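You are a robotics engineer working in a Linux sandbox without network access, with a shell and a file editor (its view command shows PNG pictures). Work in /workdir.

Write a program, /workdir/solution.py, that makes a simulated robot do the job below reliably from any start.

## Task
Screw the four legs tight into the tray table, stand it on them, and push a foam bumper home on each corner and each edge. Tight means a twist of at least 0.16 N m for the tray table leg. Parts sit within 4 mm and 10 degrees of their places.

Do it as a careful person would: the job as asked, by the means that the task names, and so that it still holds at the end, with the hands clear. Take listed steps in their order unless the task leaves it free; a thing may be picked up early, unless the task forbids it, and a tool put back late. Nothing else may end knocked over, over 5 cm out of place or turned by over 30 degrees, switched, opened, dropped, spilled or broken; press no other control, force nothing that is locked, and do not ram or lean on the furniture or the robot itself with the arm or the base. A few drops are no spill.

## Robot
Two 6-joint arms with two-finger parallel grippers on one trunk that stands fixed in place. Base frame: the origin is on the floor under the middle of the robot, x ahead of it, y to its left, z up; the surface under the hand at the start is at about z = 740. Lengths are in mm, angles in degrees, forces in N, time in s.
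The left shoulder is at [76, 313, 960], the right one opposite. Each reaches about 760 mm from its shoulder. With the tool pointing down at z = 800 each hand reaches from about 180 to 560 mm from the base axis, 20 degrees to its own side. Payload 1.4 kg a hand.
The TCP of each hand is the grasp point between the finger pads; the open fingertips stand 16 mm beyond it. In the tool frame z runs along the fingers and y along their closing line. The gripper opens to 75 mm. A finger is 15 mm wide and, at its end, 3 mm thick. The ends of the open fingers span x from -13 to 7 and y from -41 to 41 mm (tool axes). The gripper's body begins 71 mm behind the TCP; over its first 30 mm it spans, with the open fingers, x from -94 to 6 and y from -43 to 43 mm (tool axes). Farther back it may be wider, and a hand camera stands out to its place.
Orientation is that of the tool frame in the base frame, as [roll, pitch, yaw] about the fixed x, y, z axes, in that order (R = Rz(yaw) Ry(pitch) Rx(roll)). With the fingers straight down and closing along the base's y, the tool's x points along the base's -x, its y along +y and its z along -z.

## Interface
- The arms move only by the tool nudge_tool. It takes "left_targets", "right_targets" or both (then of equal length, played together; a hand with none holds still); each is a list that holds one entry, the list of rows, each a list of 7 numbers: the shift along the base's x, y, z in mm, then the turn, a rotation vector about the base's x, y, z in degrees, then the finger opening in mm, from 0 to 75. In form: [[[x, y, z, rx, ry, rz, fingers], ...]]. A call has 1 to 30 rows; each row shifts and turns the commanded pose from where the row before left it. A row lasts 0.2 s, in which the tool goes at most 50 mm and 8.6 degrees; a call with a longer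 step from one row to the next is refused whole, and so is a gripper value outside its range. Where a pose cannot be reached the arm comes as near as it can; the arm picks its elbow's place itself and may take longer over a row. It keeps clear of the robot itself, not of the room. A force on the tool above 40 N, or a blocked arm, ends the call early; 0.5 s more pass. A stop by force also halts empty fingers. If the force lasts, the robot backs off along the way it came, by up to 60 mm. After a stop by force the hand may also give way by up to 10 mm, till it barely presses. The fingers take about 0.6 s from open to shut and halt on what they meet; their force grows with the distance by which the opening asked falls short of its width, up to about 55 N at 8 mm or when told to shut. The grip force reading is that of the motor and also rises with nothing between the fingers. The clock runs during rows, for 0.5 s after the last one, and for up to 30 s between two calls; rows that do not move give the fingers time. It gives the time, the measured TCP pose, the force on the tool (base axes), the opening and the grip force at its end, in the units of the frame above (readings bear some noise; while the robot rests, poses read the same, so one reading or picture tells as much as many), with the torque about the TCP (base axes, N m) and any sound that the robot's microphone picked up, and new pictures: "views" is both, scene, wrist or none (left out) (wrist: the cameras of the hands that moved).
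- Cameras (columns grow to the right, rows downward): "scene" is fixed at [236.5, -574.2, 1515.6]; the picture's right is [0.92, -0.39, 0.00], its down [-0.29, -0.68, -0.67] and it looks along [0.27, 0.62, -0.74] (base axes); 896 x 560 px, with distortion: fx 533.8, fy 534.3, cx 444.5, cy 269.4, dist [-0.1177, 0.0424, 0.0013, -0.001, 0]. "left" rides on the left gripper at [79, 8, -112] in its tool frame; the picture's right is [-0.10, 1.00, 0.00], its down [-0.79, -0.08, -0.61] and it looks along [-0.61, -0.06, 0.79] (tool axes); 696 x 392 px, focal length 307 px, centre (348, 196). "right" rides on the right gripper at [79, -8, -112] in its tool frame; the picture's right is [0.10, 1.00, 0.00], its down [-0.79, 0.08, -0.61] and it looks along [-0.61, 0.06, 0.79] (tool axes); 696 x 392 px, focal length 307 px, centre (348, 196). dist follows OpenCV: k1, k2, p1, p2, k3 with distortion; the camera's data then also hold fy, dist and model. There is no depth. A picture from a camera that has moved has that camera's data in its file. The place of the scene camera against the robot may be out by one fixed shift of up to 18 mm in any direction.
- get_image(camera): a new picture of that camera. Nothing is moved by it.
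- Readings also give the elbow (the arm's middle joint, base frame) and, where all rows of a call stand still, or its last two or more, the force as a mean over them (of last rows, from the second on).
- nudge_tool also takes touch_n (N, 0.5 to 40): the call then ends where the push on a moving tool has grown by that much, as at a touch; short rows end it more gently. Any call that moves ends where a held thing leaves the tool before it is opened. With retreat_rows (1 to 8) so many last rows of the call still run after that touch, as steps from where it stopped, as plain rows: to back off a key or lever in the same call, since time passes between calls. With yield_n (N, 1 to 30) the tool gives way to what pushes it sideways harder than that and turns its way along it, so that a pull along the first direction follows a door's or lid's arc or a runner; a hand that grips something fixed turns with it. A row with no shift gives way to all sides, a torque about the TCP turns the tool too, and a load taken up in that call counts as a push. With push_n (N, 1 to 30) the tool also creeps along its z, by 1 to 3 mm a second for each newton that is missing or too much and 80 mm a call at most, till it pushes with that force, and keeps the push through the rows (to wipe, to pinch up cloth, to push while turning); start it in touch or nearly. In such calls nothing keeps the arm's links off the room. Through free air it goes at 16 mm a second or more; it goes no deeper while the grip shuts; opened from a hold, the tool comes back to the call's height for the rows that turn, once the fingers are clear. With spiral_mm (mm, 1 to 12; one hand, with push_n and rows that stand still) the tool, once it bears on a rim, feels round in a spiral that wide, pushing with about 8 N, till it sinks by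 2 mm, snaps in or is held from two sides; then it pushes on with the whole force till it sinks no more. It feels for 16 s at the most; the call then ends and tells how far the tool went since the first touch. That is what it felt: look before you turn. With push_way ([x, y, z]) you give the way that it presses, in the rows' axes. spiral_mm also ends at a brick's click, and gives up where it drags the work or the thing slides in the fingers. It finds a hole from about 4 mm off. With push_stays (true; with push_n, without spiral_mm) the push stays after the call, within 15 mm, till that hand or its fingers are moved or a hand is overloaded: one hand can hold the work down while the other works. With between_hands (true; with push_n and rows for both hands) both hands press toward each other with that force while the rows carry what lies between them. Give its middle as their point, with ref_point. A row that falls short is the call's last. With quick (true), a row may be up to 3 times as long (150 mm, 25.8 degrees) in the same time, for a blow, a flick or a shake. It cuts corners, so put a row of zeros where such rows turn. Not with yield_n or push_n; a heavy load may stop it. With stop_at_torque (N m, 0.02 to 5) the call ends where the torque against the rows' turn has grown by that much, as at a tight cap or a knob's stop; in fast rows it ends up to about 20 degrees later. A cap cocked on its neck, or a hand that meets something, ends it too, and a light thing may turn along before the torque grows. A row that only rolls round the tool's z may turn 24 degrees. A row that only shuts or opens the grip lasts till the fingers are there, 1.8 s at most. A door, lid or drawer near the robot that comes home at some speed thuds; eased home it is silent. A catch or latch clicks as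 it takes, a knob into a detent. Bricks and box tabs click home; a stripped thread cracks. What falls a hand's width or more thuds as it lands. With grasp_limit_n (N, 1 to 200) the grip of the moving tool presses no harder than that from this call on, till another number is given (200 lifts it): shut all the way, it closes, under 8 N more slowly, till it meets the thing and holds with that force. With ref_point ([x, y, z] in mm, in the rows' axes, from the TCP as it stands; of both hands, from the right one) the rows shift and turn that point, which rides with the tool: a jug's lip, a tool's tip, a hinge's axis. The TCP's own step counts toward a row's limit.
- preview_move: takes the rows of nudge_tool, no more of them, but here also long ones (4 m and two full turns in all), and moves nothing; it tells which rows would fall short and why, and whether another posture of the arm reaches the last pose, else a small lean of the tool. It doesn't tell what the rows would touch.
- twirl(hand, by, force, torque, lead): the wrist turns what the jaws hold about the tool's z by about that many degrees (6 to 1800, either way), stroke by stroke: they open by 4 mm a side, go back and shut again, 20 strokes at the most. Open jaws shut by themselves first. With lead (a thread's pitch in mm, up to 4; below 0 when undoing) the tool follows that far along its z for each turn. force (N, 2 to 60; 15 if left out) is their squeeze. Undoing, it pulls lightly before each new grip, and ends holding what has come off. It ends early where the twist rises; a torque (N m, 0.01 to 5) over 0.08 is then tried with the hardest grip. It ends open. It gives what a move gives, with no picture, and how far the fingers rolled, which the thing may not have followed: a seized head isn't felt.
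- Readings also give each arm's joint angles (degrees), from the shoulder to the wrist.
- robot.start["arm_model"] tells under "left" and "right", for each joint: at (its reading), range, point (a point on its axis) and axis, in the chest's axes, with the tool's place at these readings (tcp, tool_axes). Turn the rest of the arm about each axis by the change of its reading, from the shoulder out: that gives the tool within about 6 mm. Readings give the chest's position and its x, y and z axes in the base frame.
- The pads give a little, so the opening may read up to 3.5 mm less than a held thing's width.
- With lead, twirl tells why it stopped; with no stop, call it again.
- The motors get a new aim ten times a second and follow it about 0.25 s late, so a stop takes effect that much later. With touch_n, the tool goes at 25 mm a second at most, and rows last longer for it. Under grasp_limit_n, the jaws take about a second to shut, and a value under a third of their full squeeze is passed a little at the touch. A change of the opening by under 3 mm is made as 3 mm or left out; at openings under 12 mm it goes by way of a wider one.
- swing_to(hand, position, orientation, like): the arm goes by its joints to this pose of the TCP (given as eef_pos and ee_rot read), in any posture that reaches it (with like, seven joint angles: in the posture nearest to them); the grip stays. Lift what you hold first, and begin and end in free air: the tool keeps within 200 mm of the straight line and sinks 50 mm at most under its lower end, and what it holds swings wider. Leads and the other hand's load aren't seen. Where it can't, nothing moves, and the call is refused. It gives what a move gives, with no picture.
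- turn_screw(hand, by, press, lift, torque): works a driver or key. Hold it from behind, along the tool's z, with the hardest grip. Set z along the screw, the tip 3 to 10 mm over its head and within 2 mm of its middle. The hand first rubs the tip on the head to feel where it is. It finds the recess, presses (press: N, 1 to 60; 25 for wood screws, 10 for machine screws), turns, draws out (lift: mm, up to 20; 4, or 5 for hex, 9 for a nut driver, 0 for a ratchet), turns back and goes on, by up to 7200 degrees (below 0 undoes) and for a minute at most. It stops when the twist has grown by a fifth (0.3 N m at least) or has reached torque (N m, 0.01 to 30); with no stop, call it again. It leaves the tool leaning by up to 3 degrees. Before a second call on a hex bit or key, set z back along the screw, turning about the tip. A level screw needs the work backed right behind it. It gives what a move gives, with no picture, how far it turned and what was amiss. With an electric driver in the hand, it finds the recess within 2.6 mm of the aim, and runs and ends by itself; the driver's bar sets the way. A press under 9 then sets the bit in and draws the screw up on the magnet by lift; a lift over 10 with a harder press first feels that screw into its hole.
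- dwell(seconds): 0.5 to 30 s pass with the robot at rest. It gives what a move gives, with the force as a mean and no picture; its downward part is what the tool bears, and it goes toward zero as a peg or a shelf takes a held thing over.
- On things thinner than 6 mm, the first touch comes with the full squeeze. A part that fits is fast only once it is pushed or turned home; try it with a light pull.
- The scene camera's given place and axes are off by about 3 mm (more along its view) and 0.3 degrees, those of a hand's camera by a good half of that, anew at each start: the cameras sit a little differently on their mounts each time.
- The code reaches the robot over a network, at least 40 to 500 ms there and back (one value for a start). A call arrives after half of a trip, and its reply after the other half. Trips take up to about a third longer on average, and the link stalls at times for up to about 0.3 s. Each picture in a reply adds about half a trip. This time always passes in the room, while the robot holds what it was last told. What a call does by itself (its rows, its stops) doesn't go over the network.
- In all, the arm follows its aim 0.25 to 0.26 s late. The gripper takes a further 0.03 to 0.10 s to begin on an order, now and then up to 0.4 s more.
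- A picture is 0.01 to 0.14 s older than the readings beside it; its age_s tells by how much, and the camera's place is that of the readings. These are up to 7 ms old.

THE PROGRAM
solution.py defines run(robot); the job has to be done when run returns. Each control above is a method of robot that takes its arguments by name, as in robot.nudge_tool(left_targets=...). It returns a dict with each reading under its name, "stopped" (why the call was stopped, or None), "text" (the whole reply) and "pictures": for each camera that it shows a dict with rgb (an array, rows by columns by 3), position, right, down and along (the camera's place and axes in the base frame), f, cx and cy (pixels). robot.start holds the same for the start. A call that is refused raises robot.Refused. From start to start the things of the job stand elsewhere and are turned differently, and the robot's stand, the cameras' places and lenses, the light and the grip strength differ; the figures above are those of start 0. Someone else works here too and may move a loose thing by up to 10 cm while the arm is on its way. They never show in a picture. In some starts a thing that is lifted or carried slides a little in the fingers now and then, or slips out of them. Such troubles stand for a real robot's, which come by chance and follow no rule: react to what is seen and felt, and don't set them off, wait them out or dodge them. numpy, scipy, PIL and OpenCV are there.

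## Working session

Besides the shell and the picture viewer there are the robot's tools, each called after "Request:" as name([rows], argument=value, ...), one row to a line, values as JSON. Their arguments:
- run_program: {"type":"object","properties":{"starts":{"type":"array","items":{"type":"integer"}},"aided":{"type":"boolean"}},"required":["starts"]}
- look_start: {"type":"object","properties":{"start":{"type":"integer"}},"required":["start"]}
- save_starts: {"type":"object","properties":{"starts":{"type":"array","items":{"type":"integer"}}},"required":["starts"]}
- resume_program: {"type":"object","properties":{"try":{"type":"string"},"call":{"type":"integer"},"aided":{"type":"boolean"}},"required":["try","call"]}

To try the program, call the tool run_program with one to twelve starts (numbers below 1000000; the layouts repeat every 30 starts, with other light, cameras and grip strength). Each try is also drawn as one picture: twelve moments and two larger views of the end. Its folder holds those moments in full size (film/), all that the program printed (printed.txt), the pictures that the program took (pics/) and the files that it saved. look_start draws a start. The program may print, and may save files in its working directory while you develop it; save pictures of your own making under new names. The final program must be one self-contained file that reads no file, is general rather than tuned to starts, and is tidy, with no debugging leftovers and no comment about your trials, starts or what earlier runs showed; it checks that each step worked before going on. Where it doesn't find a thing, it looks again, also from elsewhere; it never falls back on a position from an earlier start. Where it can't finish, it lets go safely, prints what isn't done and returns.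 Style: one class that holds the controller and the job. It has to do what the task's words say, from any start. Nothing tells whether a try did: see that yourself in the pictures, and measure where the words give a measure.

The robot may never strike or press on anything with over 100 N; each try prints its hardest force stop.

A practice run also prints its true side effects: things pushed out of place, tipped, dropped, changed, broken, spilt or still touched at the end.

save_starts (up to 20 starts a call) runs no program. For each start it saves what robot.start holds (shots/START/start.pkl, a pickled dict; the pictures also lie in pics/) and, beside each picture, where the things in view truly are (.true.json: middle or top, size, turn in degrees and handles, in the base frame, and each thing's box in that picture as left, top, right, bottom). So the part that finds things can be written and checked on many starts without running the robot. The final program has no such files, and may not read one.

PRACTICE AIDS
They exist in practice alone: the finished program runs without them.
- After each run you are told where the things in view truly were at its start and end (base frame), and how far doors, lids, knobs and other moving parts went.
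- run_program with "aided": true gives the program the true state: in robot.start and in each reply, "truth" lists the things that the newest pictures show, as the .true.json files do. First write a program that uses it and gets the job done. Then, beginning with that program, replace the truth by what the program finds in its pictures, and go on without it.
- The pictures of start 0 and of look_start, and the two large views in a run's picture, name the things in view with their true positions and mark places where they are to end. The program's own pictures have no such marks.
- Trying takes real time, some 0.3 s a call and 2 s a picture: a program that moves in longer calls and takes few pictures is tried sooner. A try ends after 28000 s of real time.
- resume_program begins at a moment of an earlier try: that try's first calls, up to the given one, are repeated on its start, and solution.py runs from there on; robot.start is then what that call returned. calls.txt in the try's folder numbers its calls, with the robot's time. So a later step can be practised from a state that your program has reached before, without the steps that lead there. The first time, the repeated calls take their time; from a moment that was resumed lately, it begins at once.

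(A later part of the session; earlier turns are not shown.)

View /workdir/pics/maps.png

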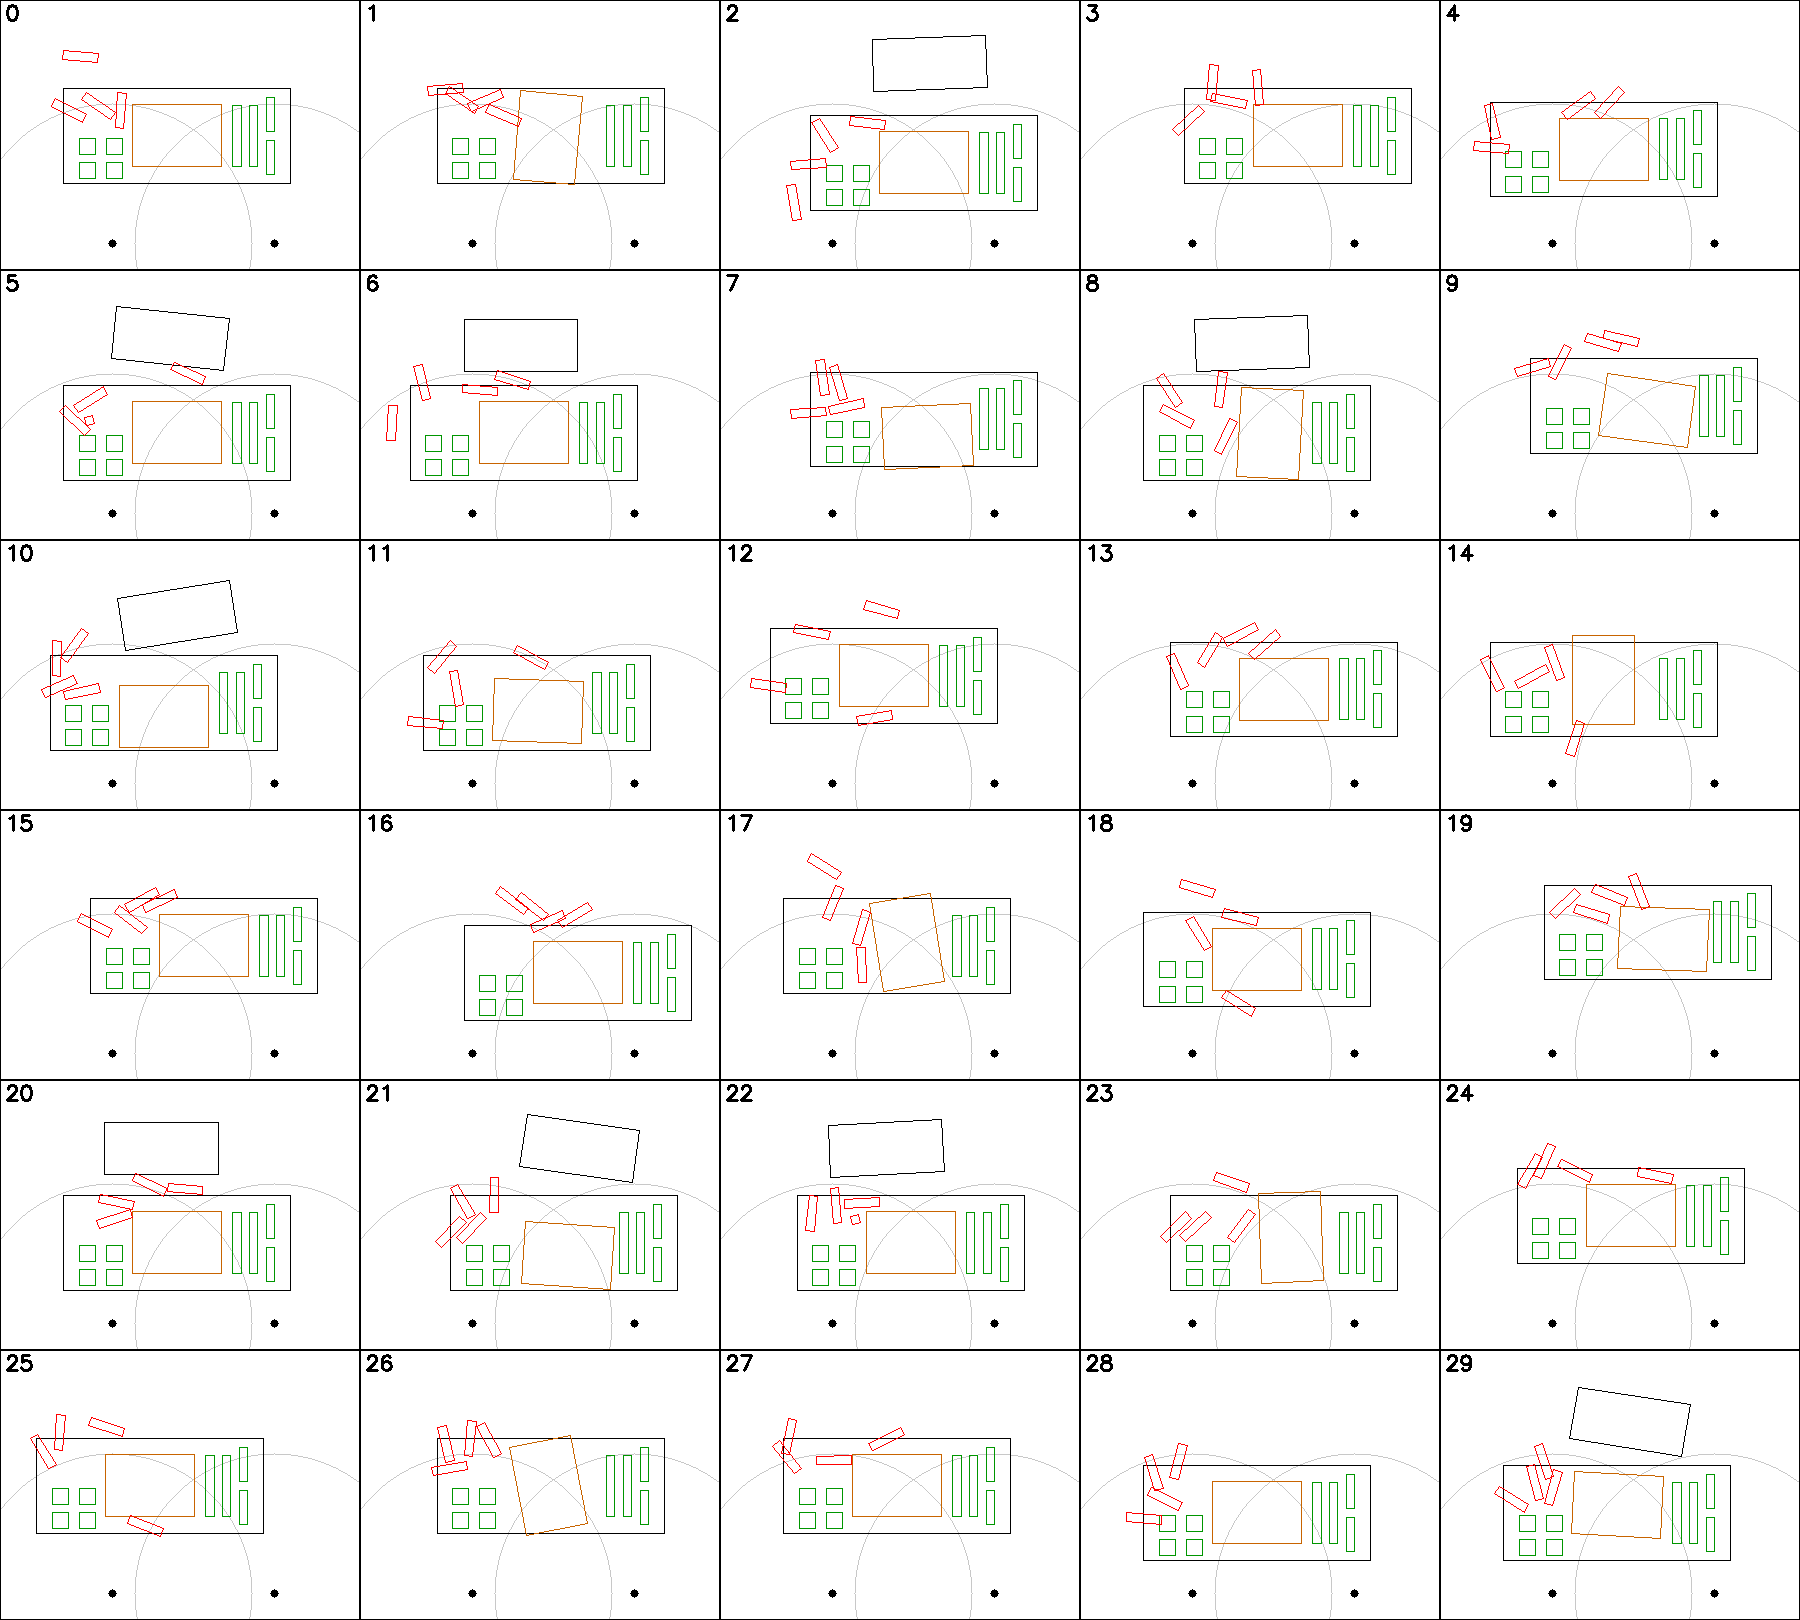

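View /workdir/pics/sc0.png

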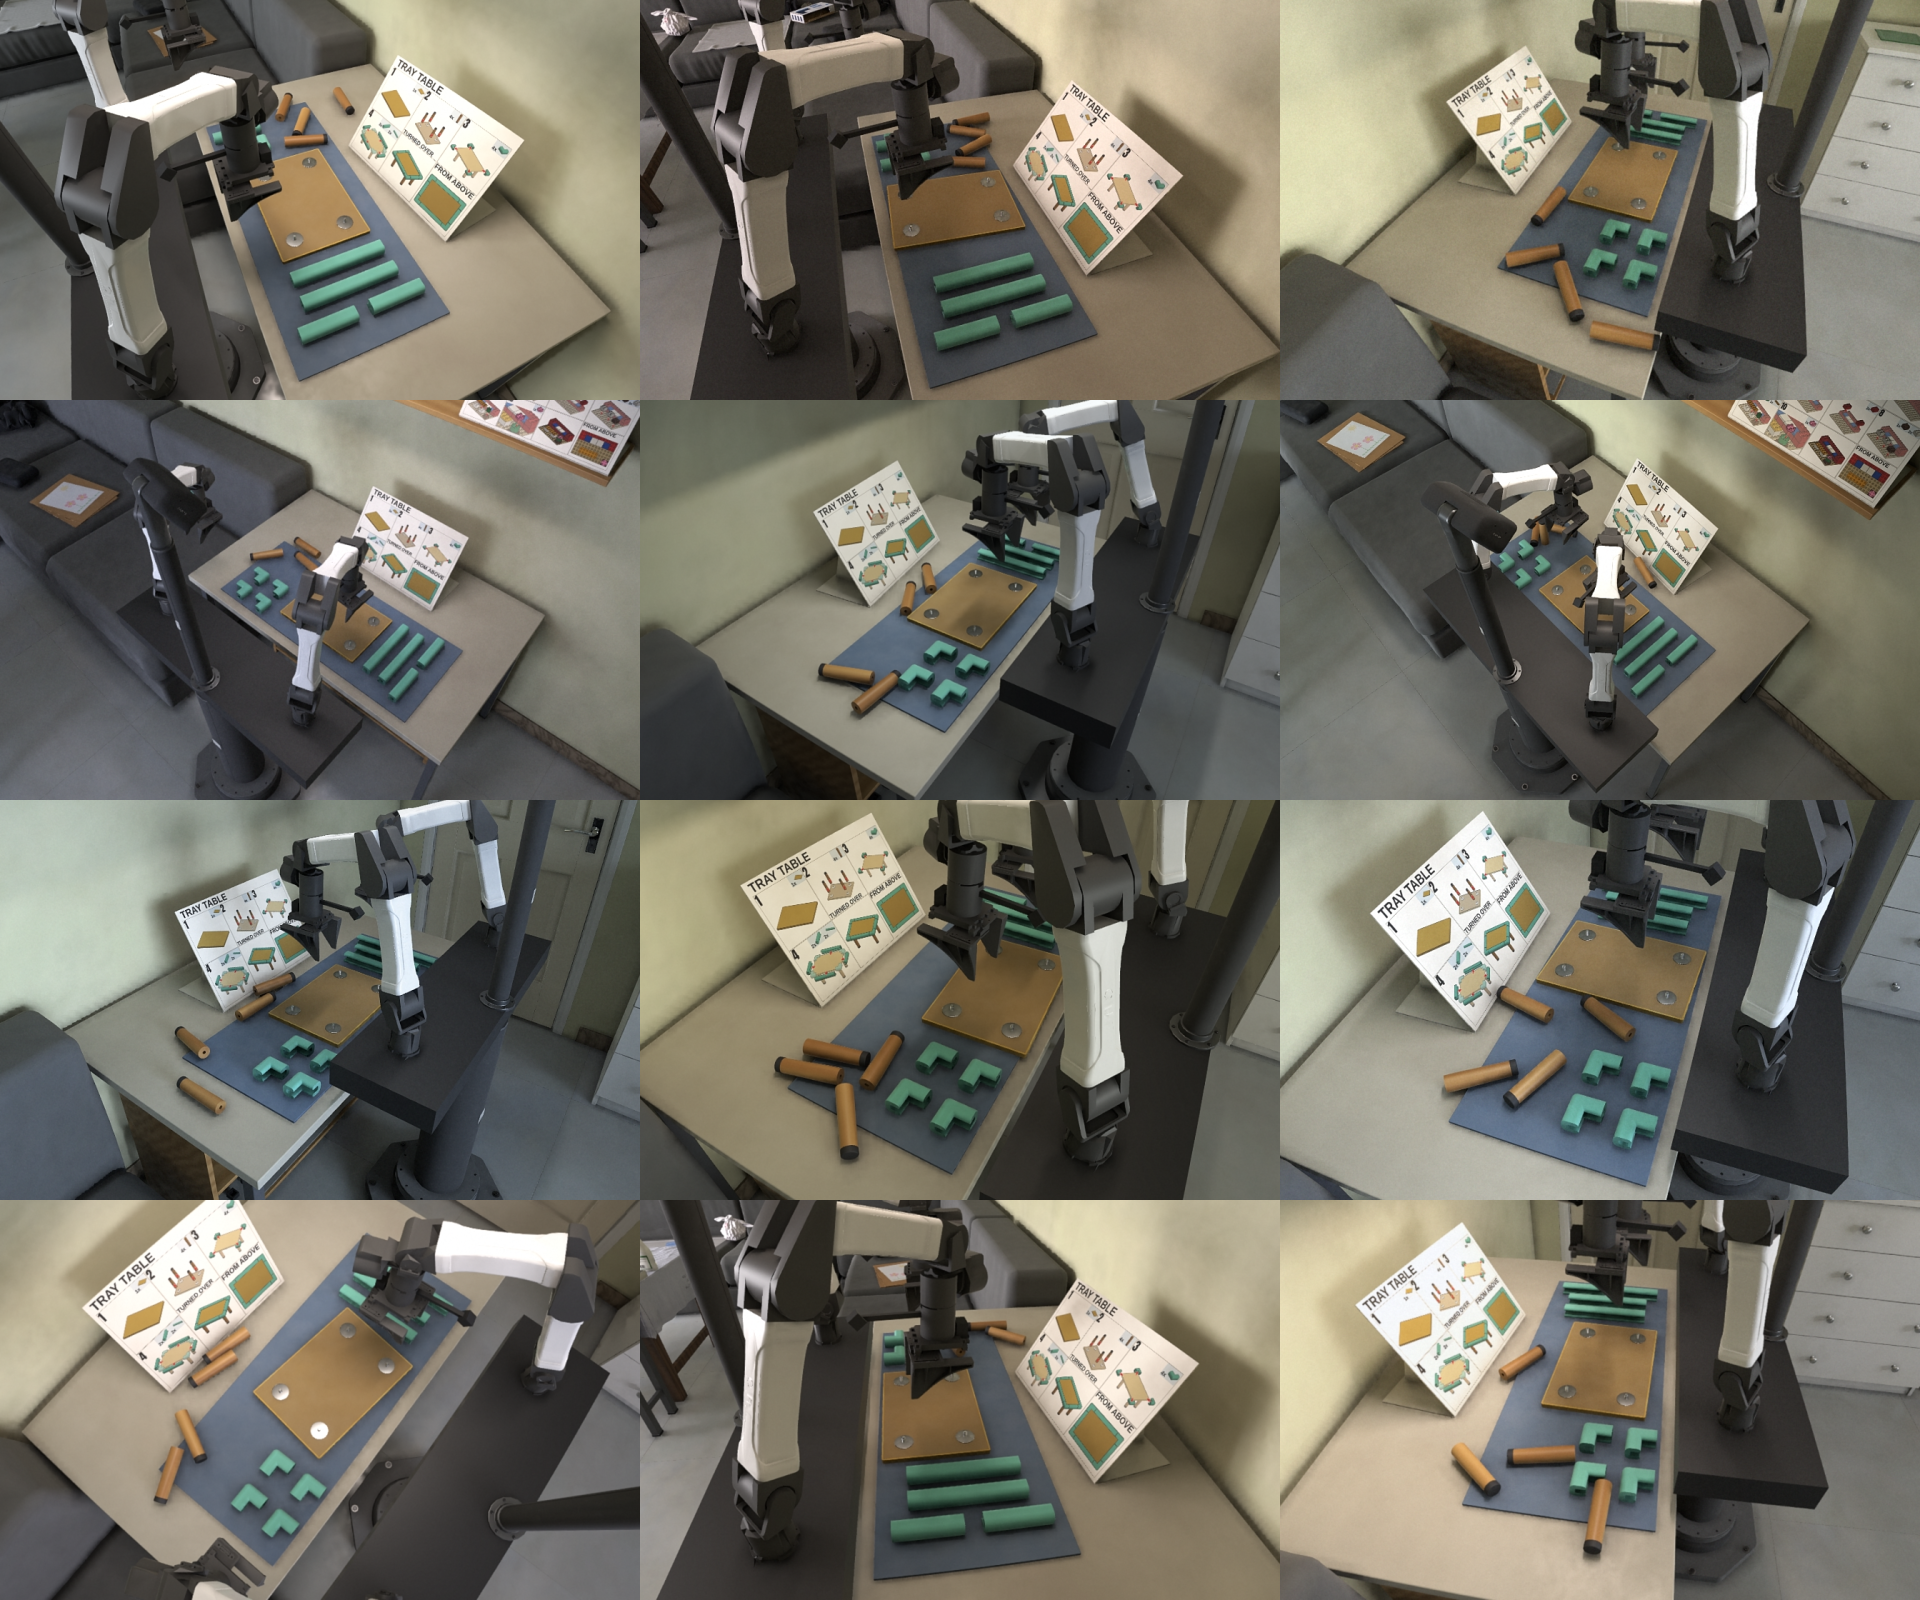

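```bash
cd /workdir; cat > k0.py <<'E'
import pickle,numpy as np
from scipy.spatial.transform import Rotation as Rot
np.set_printoptions(precision=2,suppress=True,linewidth=150)
for s in (0,5,17):
  st=pickle.load(open(f'shots/{s}/start.pkl','rb'))
  for h in('left','right'):
    m=st['arm_model'][h]
    P=np.array(m['point']);A=np.array(m['axis']);tcp=np.array(m['tcp']);T=np.array(m['tool_axes']).T
    zero=[0,0,0,0,0,90,0]
    for j in range(7):
        if j==2: continue
        R=Rot.from_rotvec(A[j]/np.linalg.norm(A[j])*np.radians(zero[j]-m['at'][j])).as_matrix()
        p=P[j].copy()
        P[j+1:]=(P[j+1:]-p)@R.T+p;A[j+1:]=A[j+1:]@R.T;tcp=R@(tcp-p)+p;T=R@T
    print(s,h,P.ravel(),tcp); print(A.ravel(),T.ravel())
E
python3 k0.py; python3 - <<'E'
import cv2
im=cv2.imread('/workdir/shots/8/pics/000_scene.png')
cv2.imwrite('/workdir/pics/a.png',cv2.resize(im[0:560,100:660],None,fx=2,fy=2,interpolation=cv2.INTER_CUBIC))
E
```

```text
0 left [ 60.   300.   -40.9   80.05 299.96   0.    80.05 299.96   0.    80.05 299.97 264.04  20.1  299.97 509.04 -19.36 300.04 582.98  20.13 300.06 618.34] [ 64.12 300.04 749.31]
[ 0.  0. -1.  0.  1.  0.  0.  0.  0.  0.  1. -0.  0.  1. -0. -1.  0. -0.  0.  0. -1.] [ 1. -0. -0.  0.  1. -0.  0.  0.  1.]
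0 right [  60.   -300.    -40.9    80.01 -299.93   -0.     80.01 -299.93   -0.     79.99 -299.97  263.99   19.96 -299.96  508.98  -19.56 -299.97  583.
   19.93 -300.02  618.28] [  64.   -300.02  749.26]
[ 0.  0.  1. -0.  1.  0.  0.  0.  0. -0.  1. -0. -0.  1.  0.  1.  0. -0.  0.  0.  1.] [ 1. -0.  0.  0.  1.  0. -0. -0.  1.]
5 left [ 60.   300.   -40.9   80.04 299.97  -0.    80.04 299.97  -0.    80.05 300.   264.04  20.08 299.95 508.97 -19.41 300.   583.01  20.04 299.98 618.27] [ 64.06 299.99 749.27]
[ 0.  0. -1.  0.  1.  0.  0.  0.  0.  0.  1.  0.  0.  1.  0. -1.  0.  0. -0. -0. -1.] [ 1.  0.  0. -0.  1.  0. -0. -0.  1.]
5 right [  60.   -300.    -40.9    80.03 -299.99    0.     80.03 -299.99    0.     80.02 -299.95  264.02   20.01 -300.03  508.99  -19.52 -299.98  583.02
   19.98 -300.05  618.32] [  64.03 -299.98  749.3 ]
[ 0.  0.  1. -0.  1.  0.  0.  0.  0. -0.  1.  0. -0.  1.  0.  1.  0.  0. -0.  0.  1.] [ 1. -0. -0.  0.  1.  0. -0. -0.  1.]
17 left [ 60.   300.   -40.9   80.02 299.94  -0.    80.02 299.94  -0.    79.99 300.02 264.03  20.06 299.97 509.   -19.49 299.96 582.91  19.99 300.03 618.3 ] [ 63.92 300.01 749.23]
[ 0.  0. -1. -0.  1.  0.  0.  0.  0. -0.  1. -0. -0.  1.  0. -1. -0. -0.  0. -0. -1.] [ 1.  0. -0. -0.  1.  0.  0. -0.  1.]
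17 right [  60.   -300.    -40.9    79.97 -299.94    0.     79.97 -299.94    0.     80.01 -299.99  264.01   20.06 -299.94  509.01  -19.42 -299.99  583.
   20.11 -299.96  618.32] [  64.09 -299.93  749.34]
[ 0.  0.  1. -0.  1.  0.  0.  0.  0. -0.  1.  0. -0.  1.  0.  1.  0. -0.  0. -0.  1.] [ 1.  0.  0. -0.  1. -0. -0.  0.  1.]
```

View /workdir/pics/a.png

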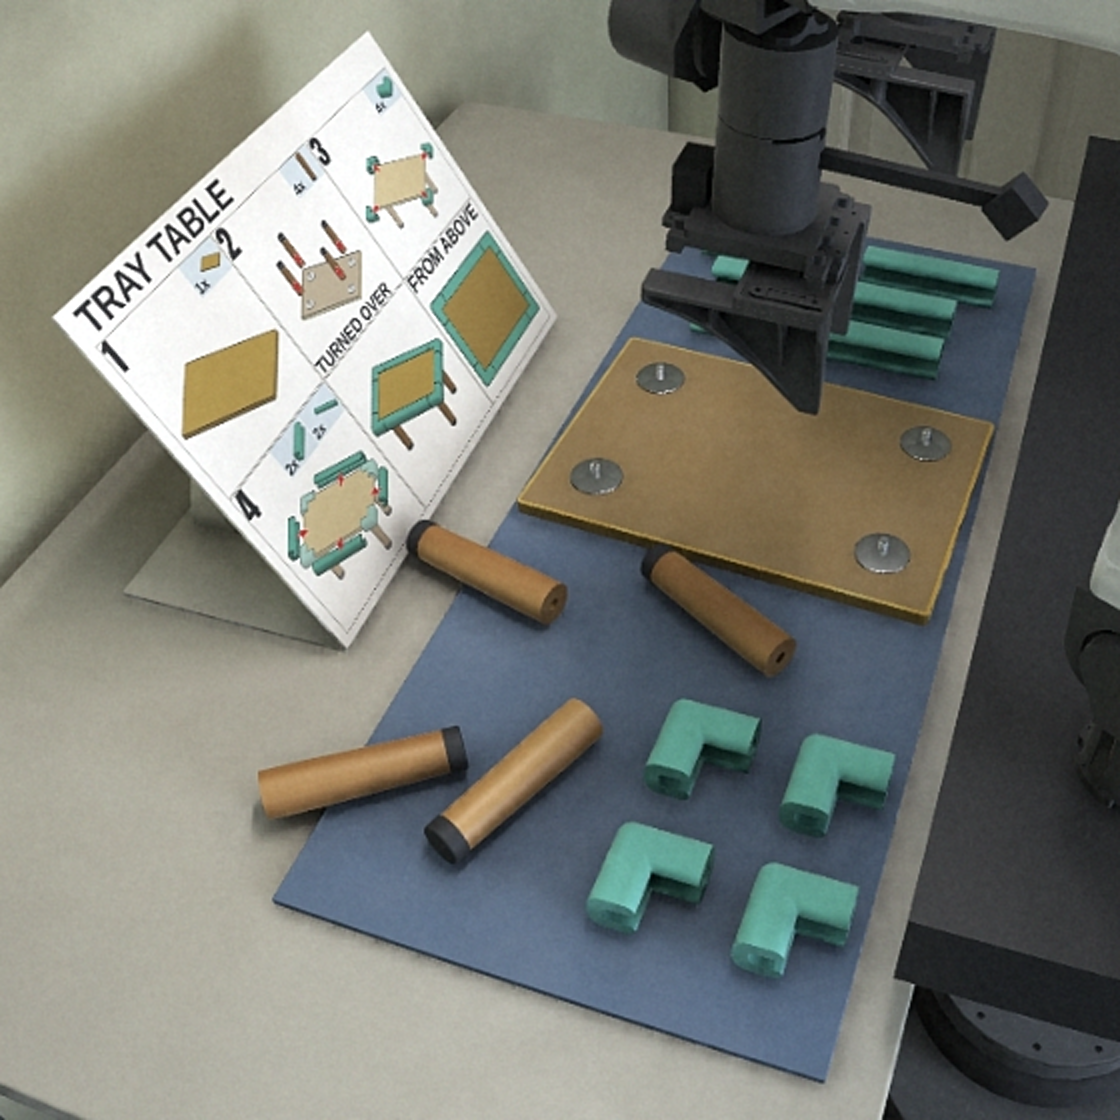

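```bash
mkdir -p /workdir/dev; cd /workdir; cat > dev/plib.py <<'E'
import numpy as np, pickle, time
from scipy.spatial.transform import Rotation as Rot
np.set_printoptions(precision=1,suppress=True,linewidth=170)
def Rx(a): return Rot.from_euler('x',a,degrees=True).as_matrix()
def Ry(a): return Rot.from_euler('y',a,degrees=True).as_matrix()
def Rz(a): return Rot.from_euler('z',a,degrees=True).as_matrix()
def rpy(R): return Rot.from_matrix(R).as_euler('xyz',degrees=True)
def mat(e): return Rot.from_euler('xyz',e,degrees=True).as_matrix()
def rv(R): return Rot.from_matrix(R).as_rotvec(degrees=True)
def canon(h,j):
    s=-1 if h=='left' else 1
    return np.array([s*j[0],j[1],j[3],j[4],s*(j[5]-90),s*j[6]],float)
def uncanon(h,q):
    s=-1 if h=='left' else 1
    return [s*q[0],q[1],0.,q[2],q[3],s*q[4]+90,s*q[5]]
def fk(h,q):
    R=Rz(q[0]);p=np.array([60,300 if h=='left' else -300,960.])+R@[20,0,0]
    R=R@Ry(q[1]);p=p+R@[0,0,264]
    R=R@Ry(q[2]);p=p+R@[-60,0,245]
    R=R@Ry(q[3]);p=p+R@[0,0,74]
    R=R@Rx(q[4])@Rz(q[5])
    return p+R@[44,0,166.3],R
def ik(h,p,R):
    W=np.array(p)-R@[44,0,166.3]-[60,300 if h=='left' else -300,960.]
    q1=np.degrees(np.arctan2(W[1],W[0]));M=Rz(-q1)@R
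    ph,q5,q6=Rot.from_matrix(M).as_euler('YXZ',degrees=True)
    ph=ph%360
    r=np.hypot(W[0],W[1])-20-74*np.sin(np.radians(ph));z=W[2]-74*np.cos(np.radians(ph))
    L=np.hypot(60,245);c=(r*r+z*z-264**2-L*L)/(2*264*L)
    if abs(c)>1: return None
    e=np.arccos(c);q2=np.degrees(np.arctan2(r,z)-np.arctan2(L*np.sin(e),264+L*c));q3=np.degrees(e+np.arctan2(60,245))
    return np.array([q1,q2,q3,ph-q2-q3,q5,q6])
def down(yaw=0,tilt=0,side=0): return Rz(yaw)@Ry(180-tilt)@Rx(side)
class P:
    def __init__(s,robot):
        s.r=robot;s.last=robot.start;s.log=[];s.g={h:robot.start[h+'_grip_width'] for h in('left','right')};s.keep('start',robot.start)
    def keep(s,tag,d):
        if 'left_eef_pos' in d: s.last=d
        e={k:v for k,v in d.items() if k!='pictures'};e['tag']=tag
        e['pictures']=d.get('pictures',{})
        s.log.append(e)
        return d
    def save(s): pickle.dump(s.log,open('log.pkl','wb'))
    def pose(s,h): return np.array(s.last[h+'_eef_pos']),mat(s.last[h+'_ee_rot'])
    def show(s,tag,h):
        d=s.last;print(tag,'t',d['time'],h,d[h+'_eef_pos'],d[h+'_ee_rot'],'F',d[h+'_ft_force'],d[h+'_ft_torque'],'g',d[h+'_grip_width'],d[h+'_finger_force'],'q',canon(h,d[h+'_joint angles']),d['stopped'])
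    def nudge(s,h,rows,tag='n',**k):
        d=s.keep(tag,s.r.nudge_tool(**{h+'_targets':[[list(map(float,r)) for r in rows]]},**k));s.show(tag,h);return d
    def go(s,h,p,R,g=None,step=30,tag='go',**k):
        p0,R0=s.pose(h);dp=np.array(p)-p0;w=rv(R@R0.T)
        if g is not None: s.g[h]=g
        n=int(min(30,max(1,np.ceil(np.linalg.norm(dp)/step),np.ceil(np.linalg.norm(w)/8))))
        return s.nudge(h,[[*(dp/n),*(w/n),s.g[h]]]*n,tag,**k)
    def swing(s,h,p,R,tag='swing'):
        q=ik(h,p,R)
        try:
            kw=dict(like=[float(x) for x in uncanon(h,q)]) if q is not None else {}
            d=s.keep(tag,s.r.swing_to(hand=h,position=list(map(float,p)),orientation=list(map(float,rpy(R))),**kw));s.show(tag,h);return d
        except s.r.Refused as e: print('refused',tag,q,e)
    def pic(s,c,tag='pic'):
        return s.keep(tag,s.r.get_image(camera=c))
E
cat > dev/p1.py <<'E'
def run(robot):
    s=P(robot);t=time.time()
    print([m for m in dir(robot) if not m.startswith('_')])
    for h in('left','right'):
        print(fk(h,canon(h,robot.start[h+'_joint angles']))[0],robot.start[h+'_eef_pos'],ik(h,*s.pose(h)))
    h='right'
    d=s.nudge(h,[[0,0,0,0,0,0,75]]*2);print(d['text']);print(d.keys())
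    for i in range(3): s.nudge(h,[[0,0,0,0,0,0,75]])
    for i in range(4): s.nudge(h,[[2,0,0,0,0,0,75]])
    for i in range(4): s.nudge(h,[[-2,0,0,0,0,0,75]])
    for i in range(4): s.nudge(h,[[0,0,2,0,0,0,75]])
    for i in range(4): s.nudge(h,[[0,0,-2,0,0,0,75]])
    for i in range(4): s.nudge(h,[[0,2,0,0,0,0,75]])
    for i in range(4): s.nudge(h,[[0,-2,0,0,0,0,75]])
    for i in range(2): s.nudge(h,[[30,0,0,0,0,0,75]]*2)
    for i in range(2): s.nudge(h,[[-30,0,0,0,0,0,75]]*2)
    print(time.time()-t)
    d=s.pic(h);print(d['text'],d.keys())
    for p,R in [((330,-60,900),down(0,0)),((330,-60,820),down(0,0)),((420,-250,900),down(0,-20)),((300,-260,790),down(0,20)),((350,-200,950),down(0,0)),((350,-390,800),down(60,0)),((350,-200,1000),down(0,0)),((500,-100,1000),down(20,80)),((400,-200,1000),down(30,-10))]:
        if p[2]<900: s.go(h,p,R)
        else:
            s.go(h,s.pose(h)[0]*[1,1,0]+[0,0,950],s.pose(h)[1]);d=s.swing(h,p,R)
        print('aim',p,rpy(R))
        s.pic(h)
    s.pic('scene')
    h='left'
    for p,R in [((300,340,950),down(0,-10)),((270,330,810),down(0,10)),((400,340,950),down(0,0)),((450,340,900),down(0,10)),((350,200,1000),down(-30,0))]:
        s.go(h,p,R);print('aim',p,rpy(R));s.pic(h)
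    s.go(h,s.pose(h)[0],s.pose(h)[1],g=0,views='wrist')
    s.go(h,s.pose(h)[0],s.pose(h)[1],g=30,views='wrist')
    print(time.time()-t)
    s.save()
E
cat dev/plib.py dev/p1.py > solution.py
```

```text
(no output)
```

Request:
run_program(starts=[0], aided=true)

```text
start 0: the program ran to its end; ended at 59 s after 70 calls; force stops 0; side effects: none; picture: runs/004_start0/film.png
truly, at the start (base frame, mm): tray table top middle [460.0, 60.0, 760.0], turned -90.0 degrees; tray table leg middle [553.0, 462.0, 761.0], turned -27.0 degrees; tray table leg middle [754.0, 419.0, 756.0], turned -5.0 degrees; tray table leg middle [553.0, 269.0, 762.0], turned -94.0 degrees; tray table leg middle [571.0, 352.0, 762.0], turned -36.0 degrees; corner bumper middle [421.0, 294.0, 762.0], turned 45.0 degrees; corner bumper middle [421.0, 394.0, 762.0], turned 45.0 degrees; corner bumper middle [331.0, 294.0, 762.0], turned 45.0 degrees; corner bumper middle [331.0, 394.0, 762.0], turned 45.0 degrees; long edge bumper middle [460.0, -161.0, 762.0], turned 0.0 degrees; short edge bumper middle [380.0, -286.0, 762.0], turned 0.0 degrees; long edge bumper middle [460.0, -223.0, 762.0], turned 0.0 degrees; short edge bumper middle [540.0, -286.0, 762.0], turned 0.0 degrees; work board middle [460.0, 60.0, 743.0], turned -90.0 degrees
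truly, at the end (base frame, mm): tray table top middle [460.0, 60.0, 760.0], turned -90.0 degrees; tray table leg middle [553.0, 462.0, 761.0], turned -27.0 degrees; tray table leg middle [754.0, 419.0, 756.0], turned -5.0 degrees; tray table leg middle [553.0, 269.0, 762.0], turned -94.0 degrees; tray table leg middle [571.0, 352.0, 762.0], turned -36.0 degrees; corner bumper middle [421.0, 294.0, 762.0], turned 45.0 degrees; corner bumper middle [421.0, 394.0, 762.0], turned 45.0 degrees; corner bumper middle [331.0, 294.0, 762.0], turned 45.0 degrees; corner bumper middle [331.0, 394.0, 762.0], turned 45.0 degrees; long edge bumper middle [460.0, -161.0, 762.0], turned 0.0 degrees; short edge bumper middle [380.0, -286.0, 762.0], turned 0.0 degrees; long edge bumper middle [460.0, -223.0, 762.0], turned 0.0 degrees; short edge bumper middle [540.0, -286.0, 762.0], turned 0.0 degrees; work board middle [460.0, 60.0, 743.0], turned -90.0 degrees; tray table leaflet middle [797.0, 21.0, 873.0], turned -81.0 degrees
.3] None
aim (350, -200, 950) [180.   0. 180.]
go t 39.9 right [341.1, -379.4, 810.5] [179.6, -1.5, -123.8] F [0.4, 0.2, 0.4] [0.03, 0.04, -0.02] g 75.0 0.1 q [ -7.4  21.1 121.1  38.8   1.2 -63.5] None
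aim (350, -390, 800) [-180.    0. -120.]
go t 41.7 right [349.3, -381.5, 934.3] [180.0, -1.3, -121.0] F [0.5, 1.8, -0.5] [0.02, -0.02, -0.03] g 75.0 0.1 q [ -7.4  10.7 103.5  66.3   1.2 -66.4] None
swing t 43.0 right [352.6, -203.8, 1000.3] [179.9, 1.6, -175.3] F [-1.9, -0.2, -1.6] [0.0, -0.04, -0.02] g 75.0 0.1 q [16.6 16.2 81.2 81.1  0.2 11.9] None
aim (350, -200, 1000) [180.   0. 180.]
go t 44.2 right [346.4, -201.9, 958.8] [-179.7, -0.2, -179.2] F [-0.3, 0.9, 0.3] [0.0, -0.01, -0.02] g 75.0 0.1 q [16.7 16.3 90.7 73.2  0.2 15.9] None
swing t 45.6 right [498.1, -100.3, 981.1] [176.7, 75.3, -163.0] F [2.9, 0.7, 0.5] [0.01, 0.08, 0.04] g 75.0 0.1 q [ 26.2   6.4 130.5 -32.2   5.6   2.3] None
aim (500, -100, 1000) [-180.   80. -160.]
go t 46.8 right [500.1, -100.5, 973.5] [177.5, 79.5, -162.5] F [0.9, -0.9, 0.4] [-0.03, 0.0, 0.05] g 75.0 0.0 q [ 26.3   8.9 134.3 -42.6   6.2   1.6] None
refused swing [ 18.7  41.8  45.4 102.7   2.  -11.2] it found no way there; nothing moved
aim (400, -200, 1000) [ 180.  -10. -150.]
go t 49.0 left [294.8, 341.2, 952.9] [-179.3, -10.5, 178.3] F [-1.3, -1.0, -0.1] [0.0, 0.07, -0.03] g 75.0 0.1 q [  7.6  12.1 100.1  78.3  -1.    9.1] None
aim (300, 340, 950) [180. -10. 180.]
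go t 50.8 left [259.7, 331.2, 807.9] [179.3, 6.3, -179.1] F [0.8, 0.8, -0.9] [0.03, 0.03, -0.04] g 75.0 0.0 q [  7.5   3.2 143.6  26.9  -0.    6.5] None
aim (270, 330, 810) [180.  10. 180.]
go t 53.0 left [422.3, 346.1, 951.7] [179.6, 7.5, -179.5] F [-2.1, -0.6, -1.0] [0.03, -0.01, -0.04] g 75.0 0.1 q [ 6.7 23.5 81.7 67.3  0.4  6.2] None
aim (400, 340, 950) [180.   0. 180.]
go t 54.1 left [439.4, 340.5, 906.1] [-179.8, 6.2, -179.9] F [1.5, 0.8, 0.6] [0.01, 0.09, -0.04] g 75.0 0.1 q [ 5.8 29.5 83.3 61.   0.8  5.7] None
aim (450, 340, 900) [180.  10. 180.]
go t 56.4 left [355.9, 189.9, 981.7] [-179.0, -0.6, 151.4] F [-0.1, -0.1, -0.7] [0.0, 0.02, 0.0] g 75.0 0.1 q [-21.   20.1  80.6  80.1   0.9   7.6] None
aim (350, 200, 1000) [180.   0. 150.]
go t 57.7 left [355.3, 190.4, 981.9] [-179.0, -0.8, 151.2] F [1.3, 0.6, -0.9] [0.02, -0.05, 0.01] g 0.0 36.5 q [-21.   20.1  80.6  80.3   0.9   7.8] None
go t 58.8 left [355.3, 190.4, 982.1] [-179.0, -0.7, 151.1] F [1.1, -0.2, -0.2] [0.01, 0.0, 0.03] g 29.9 0.0 q [-21.   20.   80.6  80.3   0.9   7.9] None
44.87011218070984
```

```bash
cd /workdir/runs/004_start0; ls . pics film; head -c 9000 printed.txt; head -20 calls.txt
```

```text
.:
calls.txt
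film
film.png
log.pkl
pics
printed.txt
solution.py

film:
00_0s.png
01_5s.png
02_11s.png
03_16s.png
04_22s.png
05_28s.png
06_40s.png
07_46s.png
08_47s.png
09_53s.png
10_59s.png
11_59s.png

pics:
000_left.json
000_left.png
000_right.json
000_right.png
000_scene.json
000_scene.png
037_right.json
037_right.png
041_right.json
041_right.png
043_right.json
043_right.png
046_right.json
046_right.png
049_right.json
049_right.png
052_right.json
052_right.png
055_right.json
055_right.png
058_right.json
058_right.png
062_right.json
062_right.png
065_right.json
065_right.png
066_scene.json
066_scene.png
068_left.json
068_left.png
070_left.json
070_left.png
073_left.json
073_left.png
075_left.json
075_left.png
077_left.json
077_left.png
078_left.json
078_left.png
079_left.json
079_left.png
['Refused', 'start']
[ 242.8  483.4 1001.6] [242.6, 483.7, 1001.4] [39.1  4.  95.5 80.  -0.1 38.3]
[266.3 -54.7 960.9] [266.4, -54.4, 961.2] [44.7 17.3 88.8 73.7  0.3 43.8]
n t 1.0 right [266.4, -54.2, 961.2] [180.0, 0.3, -179.1] F [0.0, 0.0, 0.7] [0.0, 0.0, -0.01] g 75.0 0.1 q [44.6 17.3 88.9 73.7  0.2 43.7] None
time: 1.0
left_eef_pos: [242.7, 483.6, 1001.4]
left_ee_rot: [179.6, 0.3, -179.2]
left_ft_force: [0.1, -0.2, 0.0]
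left_mean force: [0.15, -0.08, -0.14]
left_ft_torque: [-0.01, 0.04, 0.0]
left_grip_width: 75.0
left_finger_force: 0.1
left_joint angles: [-39.0, 4.0, 0.0, 95.5, 80.0, 90.1, -38.2]
left_elbow: [90.1, 323.9, 1223.1]
right_eef_pos: [266.4, -54.2, 961.2]
right_ee_rot: [180.0, 0.3, -179.1]
right_ft_force: [0.0, 0.0, 0.7]
right_mean force: [0.0, 0.08, -0.03]
right_ft_torque: [0.0, 0.0, -0.01]
right_grip_width: 75.0
right_finger_force: 0.1
right_joint angles: [44.6, 17.3, 0.0, 88.9, 73.7, 90.2, 43.7]
right_elbow: [129.8, -231.1, 1212.0]
right joints allow a turn about the tool's z of: [70.0, -170.0]
chest position: [-0.0, -0.1, 959.8]
chest axes: [[1.0, 0.0, 0.0], [0.0, 1.0, 0.0], [0.0, 0.0, 1.0]]
dict_keys(['stopped', 'text', 'time', 'left_eef_pos', 'left_ee_rot', 'left_ft_force', 'left_mean force', 'left_ft_torque', 'left_grip_width', 'left_finger_force', 'left_joint angles', 'left_elbow', 'right_eef_pos', 'right_ee_rot', 'right_ft_force', 'right_mean force', 'right_ft_torque', 'right_grip_width', 'right_finger_force', 'right_joint angles', 'right_elbow', "right joints allow a turn about the tool's z of", 'chest position', 'chest axes', 'truth', 'pictures'])
n t 1.8 right [266.4, -54.2, 961.2] [180.0, 0.3, -179.1] F [-0.2, 0.1, -0.2] [-0.01, 0.0, -0.03] g 75.0 0.1 q [44.6 17.3 88.9 73.7  0.2 43.7] None
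n t 2.6 right [266.4, -54.2, 961.2] [180.0, 0.3, -179.1] F [-0.4, -1.0, 0.1] [0.01, 0.0, -0.05] g 75.0 0.1 q [44.6 17.3 88.9 73.7  0.2 43.7] None
n t 3.4 right [266.4, -54.2, 961.2] [180.0, 0.3, -179.1] F [-0.3, -0.3, -1.1] [-0.01, 0.02, 0.0] g 75.0 0.1 q [44.6 17.3 88.9 73.7  0.2 43.7] None
n t 4.2 right [266.5, -54.4, 961.1] [-179.9, 0.3, -179.1] F [0.1, -0.1, -0.3] [0.01, 0.01, -0.04] g 75.0 0.1 q [44.6 17.3 88.8 73.7  0.2 43.7] None
n t 5.0 right [266.9, -54.7, 961.1] [-179.9, 0.3, -179.2] F [-1.8, -0.6, -0.2] [0.02, -0.02, -0.03] g 75.0 0.1 q [44.5 17.3 88.8 73.7  0.2 43.7] None
n t 5.9 right [267.4, -55.6, 961.2] [-179.9, 0.3, -179.2] F [-1.4, -2.0, -0.1] [0.0, 0.01, -0.02] g 75.0 0.0 q [44.4 17.3 88.8 73.7  0.2 43.6] None
n t 6.7 right [270.3, -54.3, 963.5] [179.7, 0.7, -179.3] F [-2.0, -1.1, -0.7] [0.04, -0.02, 0.02] g 75.0 0.0 q [44.2 17.4 88.1 73.8  0.2 43.5] None
n t 7.5 right [270.9, -53.6, 963.7] [179.6, 0.8, -179.2] F [-1.4, -0.9, -0.3] [0.03, 0.03, 0.01] g 75.0 0.0 q [44.2 17.5 87.9 73.8  0.2 43.4] None
n t 8.3 right [270.7, -53.2, 963.7] [179.6, 0.8, -179.2] F [-1.3, -0.8, 0.1] [0.02, 0.02, -0.02] g 75.0 0.0 q [44.3 17.5 87.9 73.7  0.2 43.5] None
n t 9.1 right [270.4, -52.7, 963.8] [179.5, 0.8, -179.1] F [0.1, -0.4, 0.4] [0.0, -0.01, -0.02] g 75.0 0.1 q [44.4 17.4 88.  73.7  0.2 43.5] None
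n t 9.9 right [270.1, -52.4, 963.9] [179.5, 0.8, -179.1] F [0.6, -0.1, -0.1] [0.02, -0.01, -0.01] g 75.0 0.0 q [44.5 17.4 88.  73.7  0.2 43.5] None
n t 10.7 right [269.5, -52.5, 963.8] [179.6, 0.8, -179.0] F [-0.1, 0.9, 0.7] [0.0, -0.01, -0.03] g 75.0 0.0 q [44.5 17.4 88.  73.7  0.2 43.5] None
n t 11.5 right [269.1, -52.8, 964.0] [179.7, 0.7, -179.0] F [-0.2, -0.7, 0.9] [-0.01, -0.04, -0.01] g 75.0 0.1 q [44.5 17.4 88.  73.9  0.2 43.5] None
n t 12.3 right [267.8, -53.9, 964.4] [179.9, 0.4, -179.0] F [0.3, 1.0, -0.3] [0.04, 0.0, 0.0] g 75.0 0.1 q [44.5 17.4 87.9 74.3  0.2 43.5] None
n t 13.1 right [266.2, -55.4, 964.7] [-179.7, 0.1, -179.0] F [-0.6, 0.0, -0.1] [0.03, -0.02, 0.01] g 75.0 0.1 q [44.5 17.4 87.9 74.8  0.2 43.5] None
n t 13.9 right [266.2, -55.4, 964.7] [-179.7, 0.1, -179.0] F [-0.2, 0.2, -1.5] [0.04, -0.05, -0.01] g 75.0 0.0 q [44.5 17.4 87.9 74.8  0.2 43.5] None
n t 14.8 right [266.6, -55.3, 964.6] [-179.8, 0.1, -179.0] F [0.0, -0.3, 0.5] [0.04, 0.0, 0.05] g 75.0 0.0 q [44.5 17.4 87.9 74.7  0.2 43.5] None
n t 15.6 right [266.8, -55.2, 964.4] [-179.8, 0.1, -179.0] F [0.3, 1.9, -0.1] [-0.06, 0.0, -0.03] g 75.0 0.0 q [44.5 17.4 88.  74.7  0.2 43.5] None
n t 16.4 right [266.9, -54.8, 963.0] [-179.9, 0.2, -179.0] F [0.7, 1.5, -0.5] [-0.03, 0.05, 0.04] g 75.0 0.2 q [44.5 17.4 88.2 74.3  0.2 43.5] None
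n t 17.2 right [266.7, -54.4, 962.8] [-179.9, 0.2, -179.0] F [0.1, 0.3, 0.0] [0.0, 0.02, 0.03] g 75.0 0.1 q [44.6 17.4 88.2 74.2  0.2 43.5] None
n t 18.0 right [266.6, -54.3, 962.8] [-179.9, 0.2, -179.0] F [-1.0, -0.4, -0.9] [-0.03, 0.01, 0.04] g 75.0 0.0 q [44.6 17.5 88.2 74.3  0.2 43.6] None
n t 18.8 right [266.4, -53.8, 962.9] [-179.9, 0.2, -179.0] F [-1.4, -1.7, -1.1] [0.02, 0.02, 0.03] g 75.0 0.1 q [44.7 17.5 88.2 74.3  0.2 43.7] None
n t 19.6 right [265.8, -52.2, 963.5] [-179.9, 0.3, -179.0] F [-1.6, -2.0, -1.1] [0.01, 0.0, -0.01] g 75.0 0.0 q [44.9 17.6 88.  74.3  0.2 44. ] None
n t 20.4 right [265.7, -51.9, 963.1] [-179.9, 0.2, -179.0] F [-1.7, -1.4, -1.2] [-0.02, 0.03, 0.0] g 75.0 0.2 q [45.  17.6 88.  74.3  0.2 44. ] None
n t 21.2 right [265.9, -52.0, 963.1] [-179.9, 0.3, -179.1] F [-0.1, 0.1, -0.3] [0.0, -0.01, -0.01] g 75.0 0.1 q [45.  17.6 88.  74.3  0.2 44. ] None
n t 22.1 right [266.8, -52.5, 963.0] [-179.9, 0.3, -179.2] F [0.9, 0.0, -0.1] [-0.04, 0.02, 0.0] g 75.0 0.1 q [44.8 17.6 88.  74.2  0.2 44. ] None
n t 22.9 right [266.9, -52.7, 963.0] [-179.9, 0.3, -179.2] F [1.1, -0.3, 0.4] [0.0, 0.0, 0.01] g 75.0 0.0 q [44.8 17.6 88.  74.2  0.2 44. ] None
n t 23.9 right [327.6, -52.2, 958.5] [179.3, 1.4, 179.9] F [-2.2, -0.6, -0.6] [0.02, 0.03, -0.03] g 75.0 0.0 q [38.6 26.9 75.9 75.7  0.3 38.7] None
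n t 24.9 right [391.5, -51.4, 961.9] [178.9, 2.2, 179.9] F [-2.2, -1.6, -1.4] [-0.01, 0.03, -0.02] g 75.0 0.0 q [33.7 40.5 53.4 83.6  0.3 33.8] None
n t 25.9 right [326.4, -61.3, 956.9] [-178.7, -1.3, -178.2] F [1.5, 2.0, 2.0] [-0.05, -0.1, 0.02] g 75.0 0.0 q [37.8 28.9 73.7 79.2  0.3 36.1] None
n t 26.9 right [267.8, -58.2, 959.7] [-179.0, -0.7, -178.0] F [1.8, 0.9, 1.1] [-0.03, -0.02, 0.01] g 75.0 0.0 q [44.1 18.3 88.  74.9  0.2 42.1] None
17.069364309310913
taken dict_keys(['stopped', 'text', 'taken', 'truth', 'pictures'])
go t 27.9 right [267.6, -57.2, 949.9] [-179.1, -0.6, -178.7] F [1.9, 2.0, -0.4] [-0.02, 0.05, -0.01] g 75.0 0.0 q [44.2 18.3 90.2 72.5  0.2 42.9] None
swing t 28.8 right [320.0, -66.2, 897.9] [-178.4, -1.6, 178.9] F [-0.7, -2.4, -0.6] [0.05, 0.08, -0.04] g 75.0 0.0 q [37.6 28.6 87.8 65.8  0.2 38.6] None
aim (330, -60, 900) [180.   0. 180.]
go t 30.2 right [338.9, -53.8, 832.3] [179.1, 1.6, -179.6] F [0.4, 0.9, 0.8] [-0.04, 0.02, 0.0] g 75.0 0.0 q [37.5 34.4 93.8 50.   0.2 37.1] None
aim (330, -60, 820) [180.   0. 180.]
go t 31.7 right [344.5, -50.4, 928.1] [178.8, 1.9, -179.5] F [0.1, 0.6, -0.9] [0.03, -0.04, -0.02] g 75.0 0.0 q [37.4 30.  78.1 69.7  0.2 36.8] None
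refused swing [ 6.2 54.1 50.5 95.2 -2.1  5.9] it found no way there; nothing moved
aim (420, -250, 900) [180. -20. 180.]
go t 34.6 right [293.3, -261.2, 802.1] [-179.7, 18.3, -179.9] F [2.2, 1.5, -0.4] [-0.01, 0.05, -0.03] g 75.0 0.1 q [ 10.1   1.4 147.8  12.8   3.4   9.5] None
aim (300, -260, 790) [180.  20. 180.]
go t 36.4 right [302.3, -261.7, 944.0] [179.8, 21.1, -179.7] F [-0.1, 0.8, -0.2] [-0.02, -0.02, -0.03] g 75.0 0.0 q [  9.6 -15.3 126.   48.5   3.2   8.7] None
swing t 37.5 right [355.3, -203.7, 946.1] [-179.9, 1.9, -179.0] F [-2.5, -0.7, -1.0] [0.02, -0.03, -0.01] g 75.0 0.0 q [16.3 16.4 93.2 68.6  0.6 15.3] None
aim (350, -200, 950) [180.   0. 180.]
go t 39.9 right [341.1, -379.4, 810.5] [179.6, -1.5, -123.8] F [0.4, 0.2, 0.4] [0.03, 0.04, -0.02] g 75.0 0.1 q [ -7.4  21.1 121.1  38.8   1.2 -63.5] None
aim (350, -390, 800) [-180.    0. -120.]
go t 41.7 right [349.3, -381.5, 934.3] [180.0, -1.3, -121.0] F [0.5, 1.8, -0.5] [0.02, -0.02, -0.03] g 75.0 0.1 q [ -7.4  10.7 103.5  66.3   1.2 -66.4] None
swing t 43.0 right [352.6, -203.8, 1000.3] [179.9, 1.6, -175.3] F [-1.9, -0.2, -1.6] [0.0, -0.04, -0.02] g 75.0 0.1 q [16.6 16.2 81.2 81.1  0.2 11.9] None
aim (350, -200, 1000) [180.   0. 180.]
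go t 44.2 right [346.4, -201.9, 958.8] [-179.7, -0.2, -179.2] F [-0.3, 0.9, 0.3] [0.0, -0.01, -0.02] g 75.0 0.1 q [16.7 16.3 90.7 73.2  0.2 15.9] None
swing t 45.6 right [498.1, -100.3, 981.1] [176.7, 75.3, -163.0] F [2.9, 0.7, 0.5] [0.01, 0.08, 0.04] g 75.0 0.1 q [ 26.2   6.4 130.5 -32.2   5.6   2.3] None
aim (500, -100, 1000) [-180.   80. -160.]
go t 46.8 right [500.1, -100.5, 973.5] [177.5, 79.5, -162.5] F [0.9, -0.9, 0.4] [-0.03, 0.0, 0.05] g 75.0 0.0 q [ 26.3   8.9 134.3 -42.6   6.2   1.6] None
refused swing [ 18.7  41.8  45.4 102.7   2.  -11.2] it found no way there; nothing moved
aim (400, -200, 1000) [ 180.  -10. -150.]
go t 49.0 left [294.8, 341.2, 952.9] [-179.3, -10.5, 178.3] F [-1.3, -1.0, -0.1] [0.0, 0.07, -0.03] g 75.0 0.1 q [  7.6  12.1 100.1  78.3  -1.    9.1] None
aim (300, 340, 950) [180. -10. 180.]
go t 50.8 le1 1.0 s nudge_tool
2 1.8 s nudge_tool
3 2.6 s nudge_tool
4 3.4 s nudge_tool
5 4.2 s nudge_tool
6 5.0 s nudge_tool
7 5.9 s nudge_tool
8 6.7 s nudge_tool
9 7.5 s nudge_tool
10 8.3 s nudge_tool
11 9.1 s nudge_tool
12 9.9 s nudge_tool
13 10.7 s nudge_tool
14 11.5 s nudge_tool
15 12.3 s nudge_tool
16 13.1 s nudge_tool
17 13.9 s nudge_tool
18 14.8 s nudge_tool
19 15.6 s nudge_tool
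20 16.4 s nudge_tool
```

```bash
cd /workdir; cat > dev/mont.py <<'E'
import sys,cv2,numpy as np
# usage: mont.py out cols scale files...
out,cols,sc=sys.argv[1],int(sys.argv[2]),float(sys.argv[3]);fs=sys.argv[4:]
ims=[]
for f in fs:
    im=cv2.imread(f)
    if ims: im=cv2.resize(im,ims[0].shape[1::-1],interpolation=cv2.INTER_AREA if sc<1 else cv2.INTER_CUBIC)
    else: im=cv2.resize(im,None,fx=sc,fy=sc,interpolation=cv2.INTER_AREA if sc<1 else cv2.INTER_CUBIC)
    cv2.putText(im,f.split('/')[-1][:-4],(4,14),0,0.5,(0,255,255),1);ims.append(im)
while len(ims)%cols: ims.append(ims[0]*0)
cv2.imwrite(out,np.vstack([np.hstack(ims[i:i+cols]) for i in range(0,len(ims),cols)]))
E
cd runs/004_start0/pics; python3 ../../../dev/mont.py /workdir/pics/a.png 3 0.95 0{41,43,49,52,55,58,62}_right.png 0{68,70,75,78,79}_left.png
```

```text
(no output)
```

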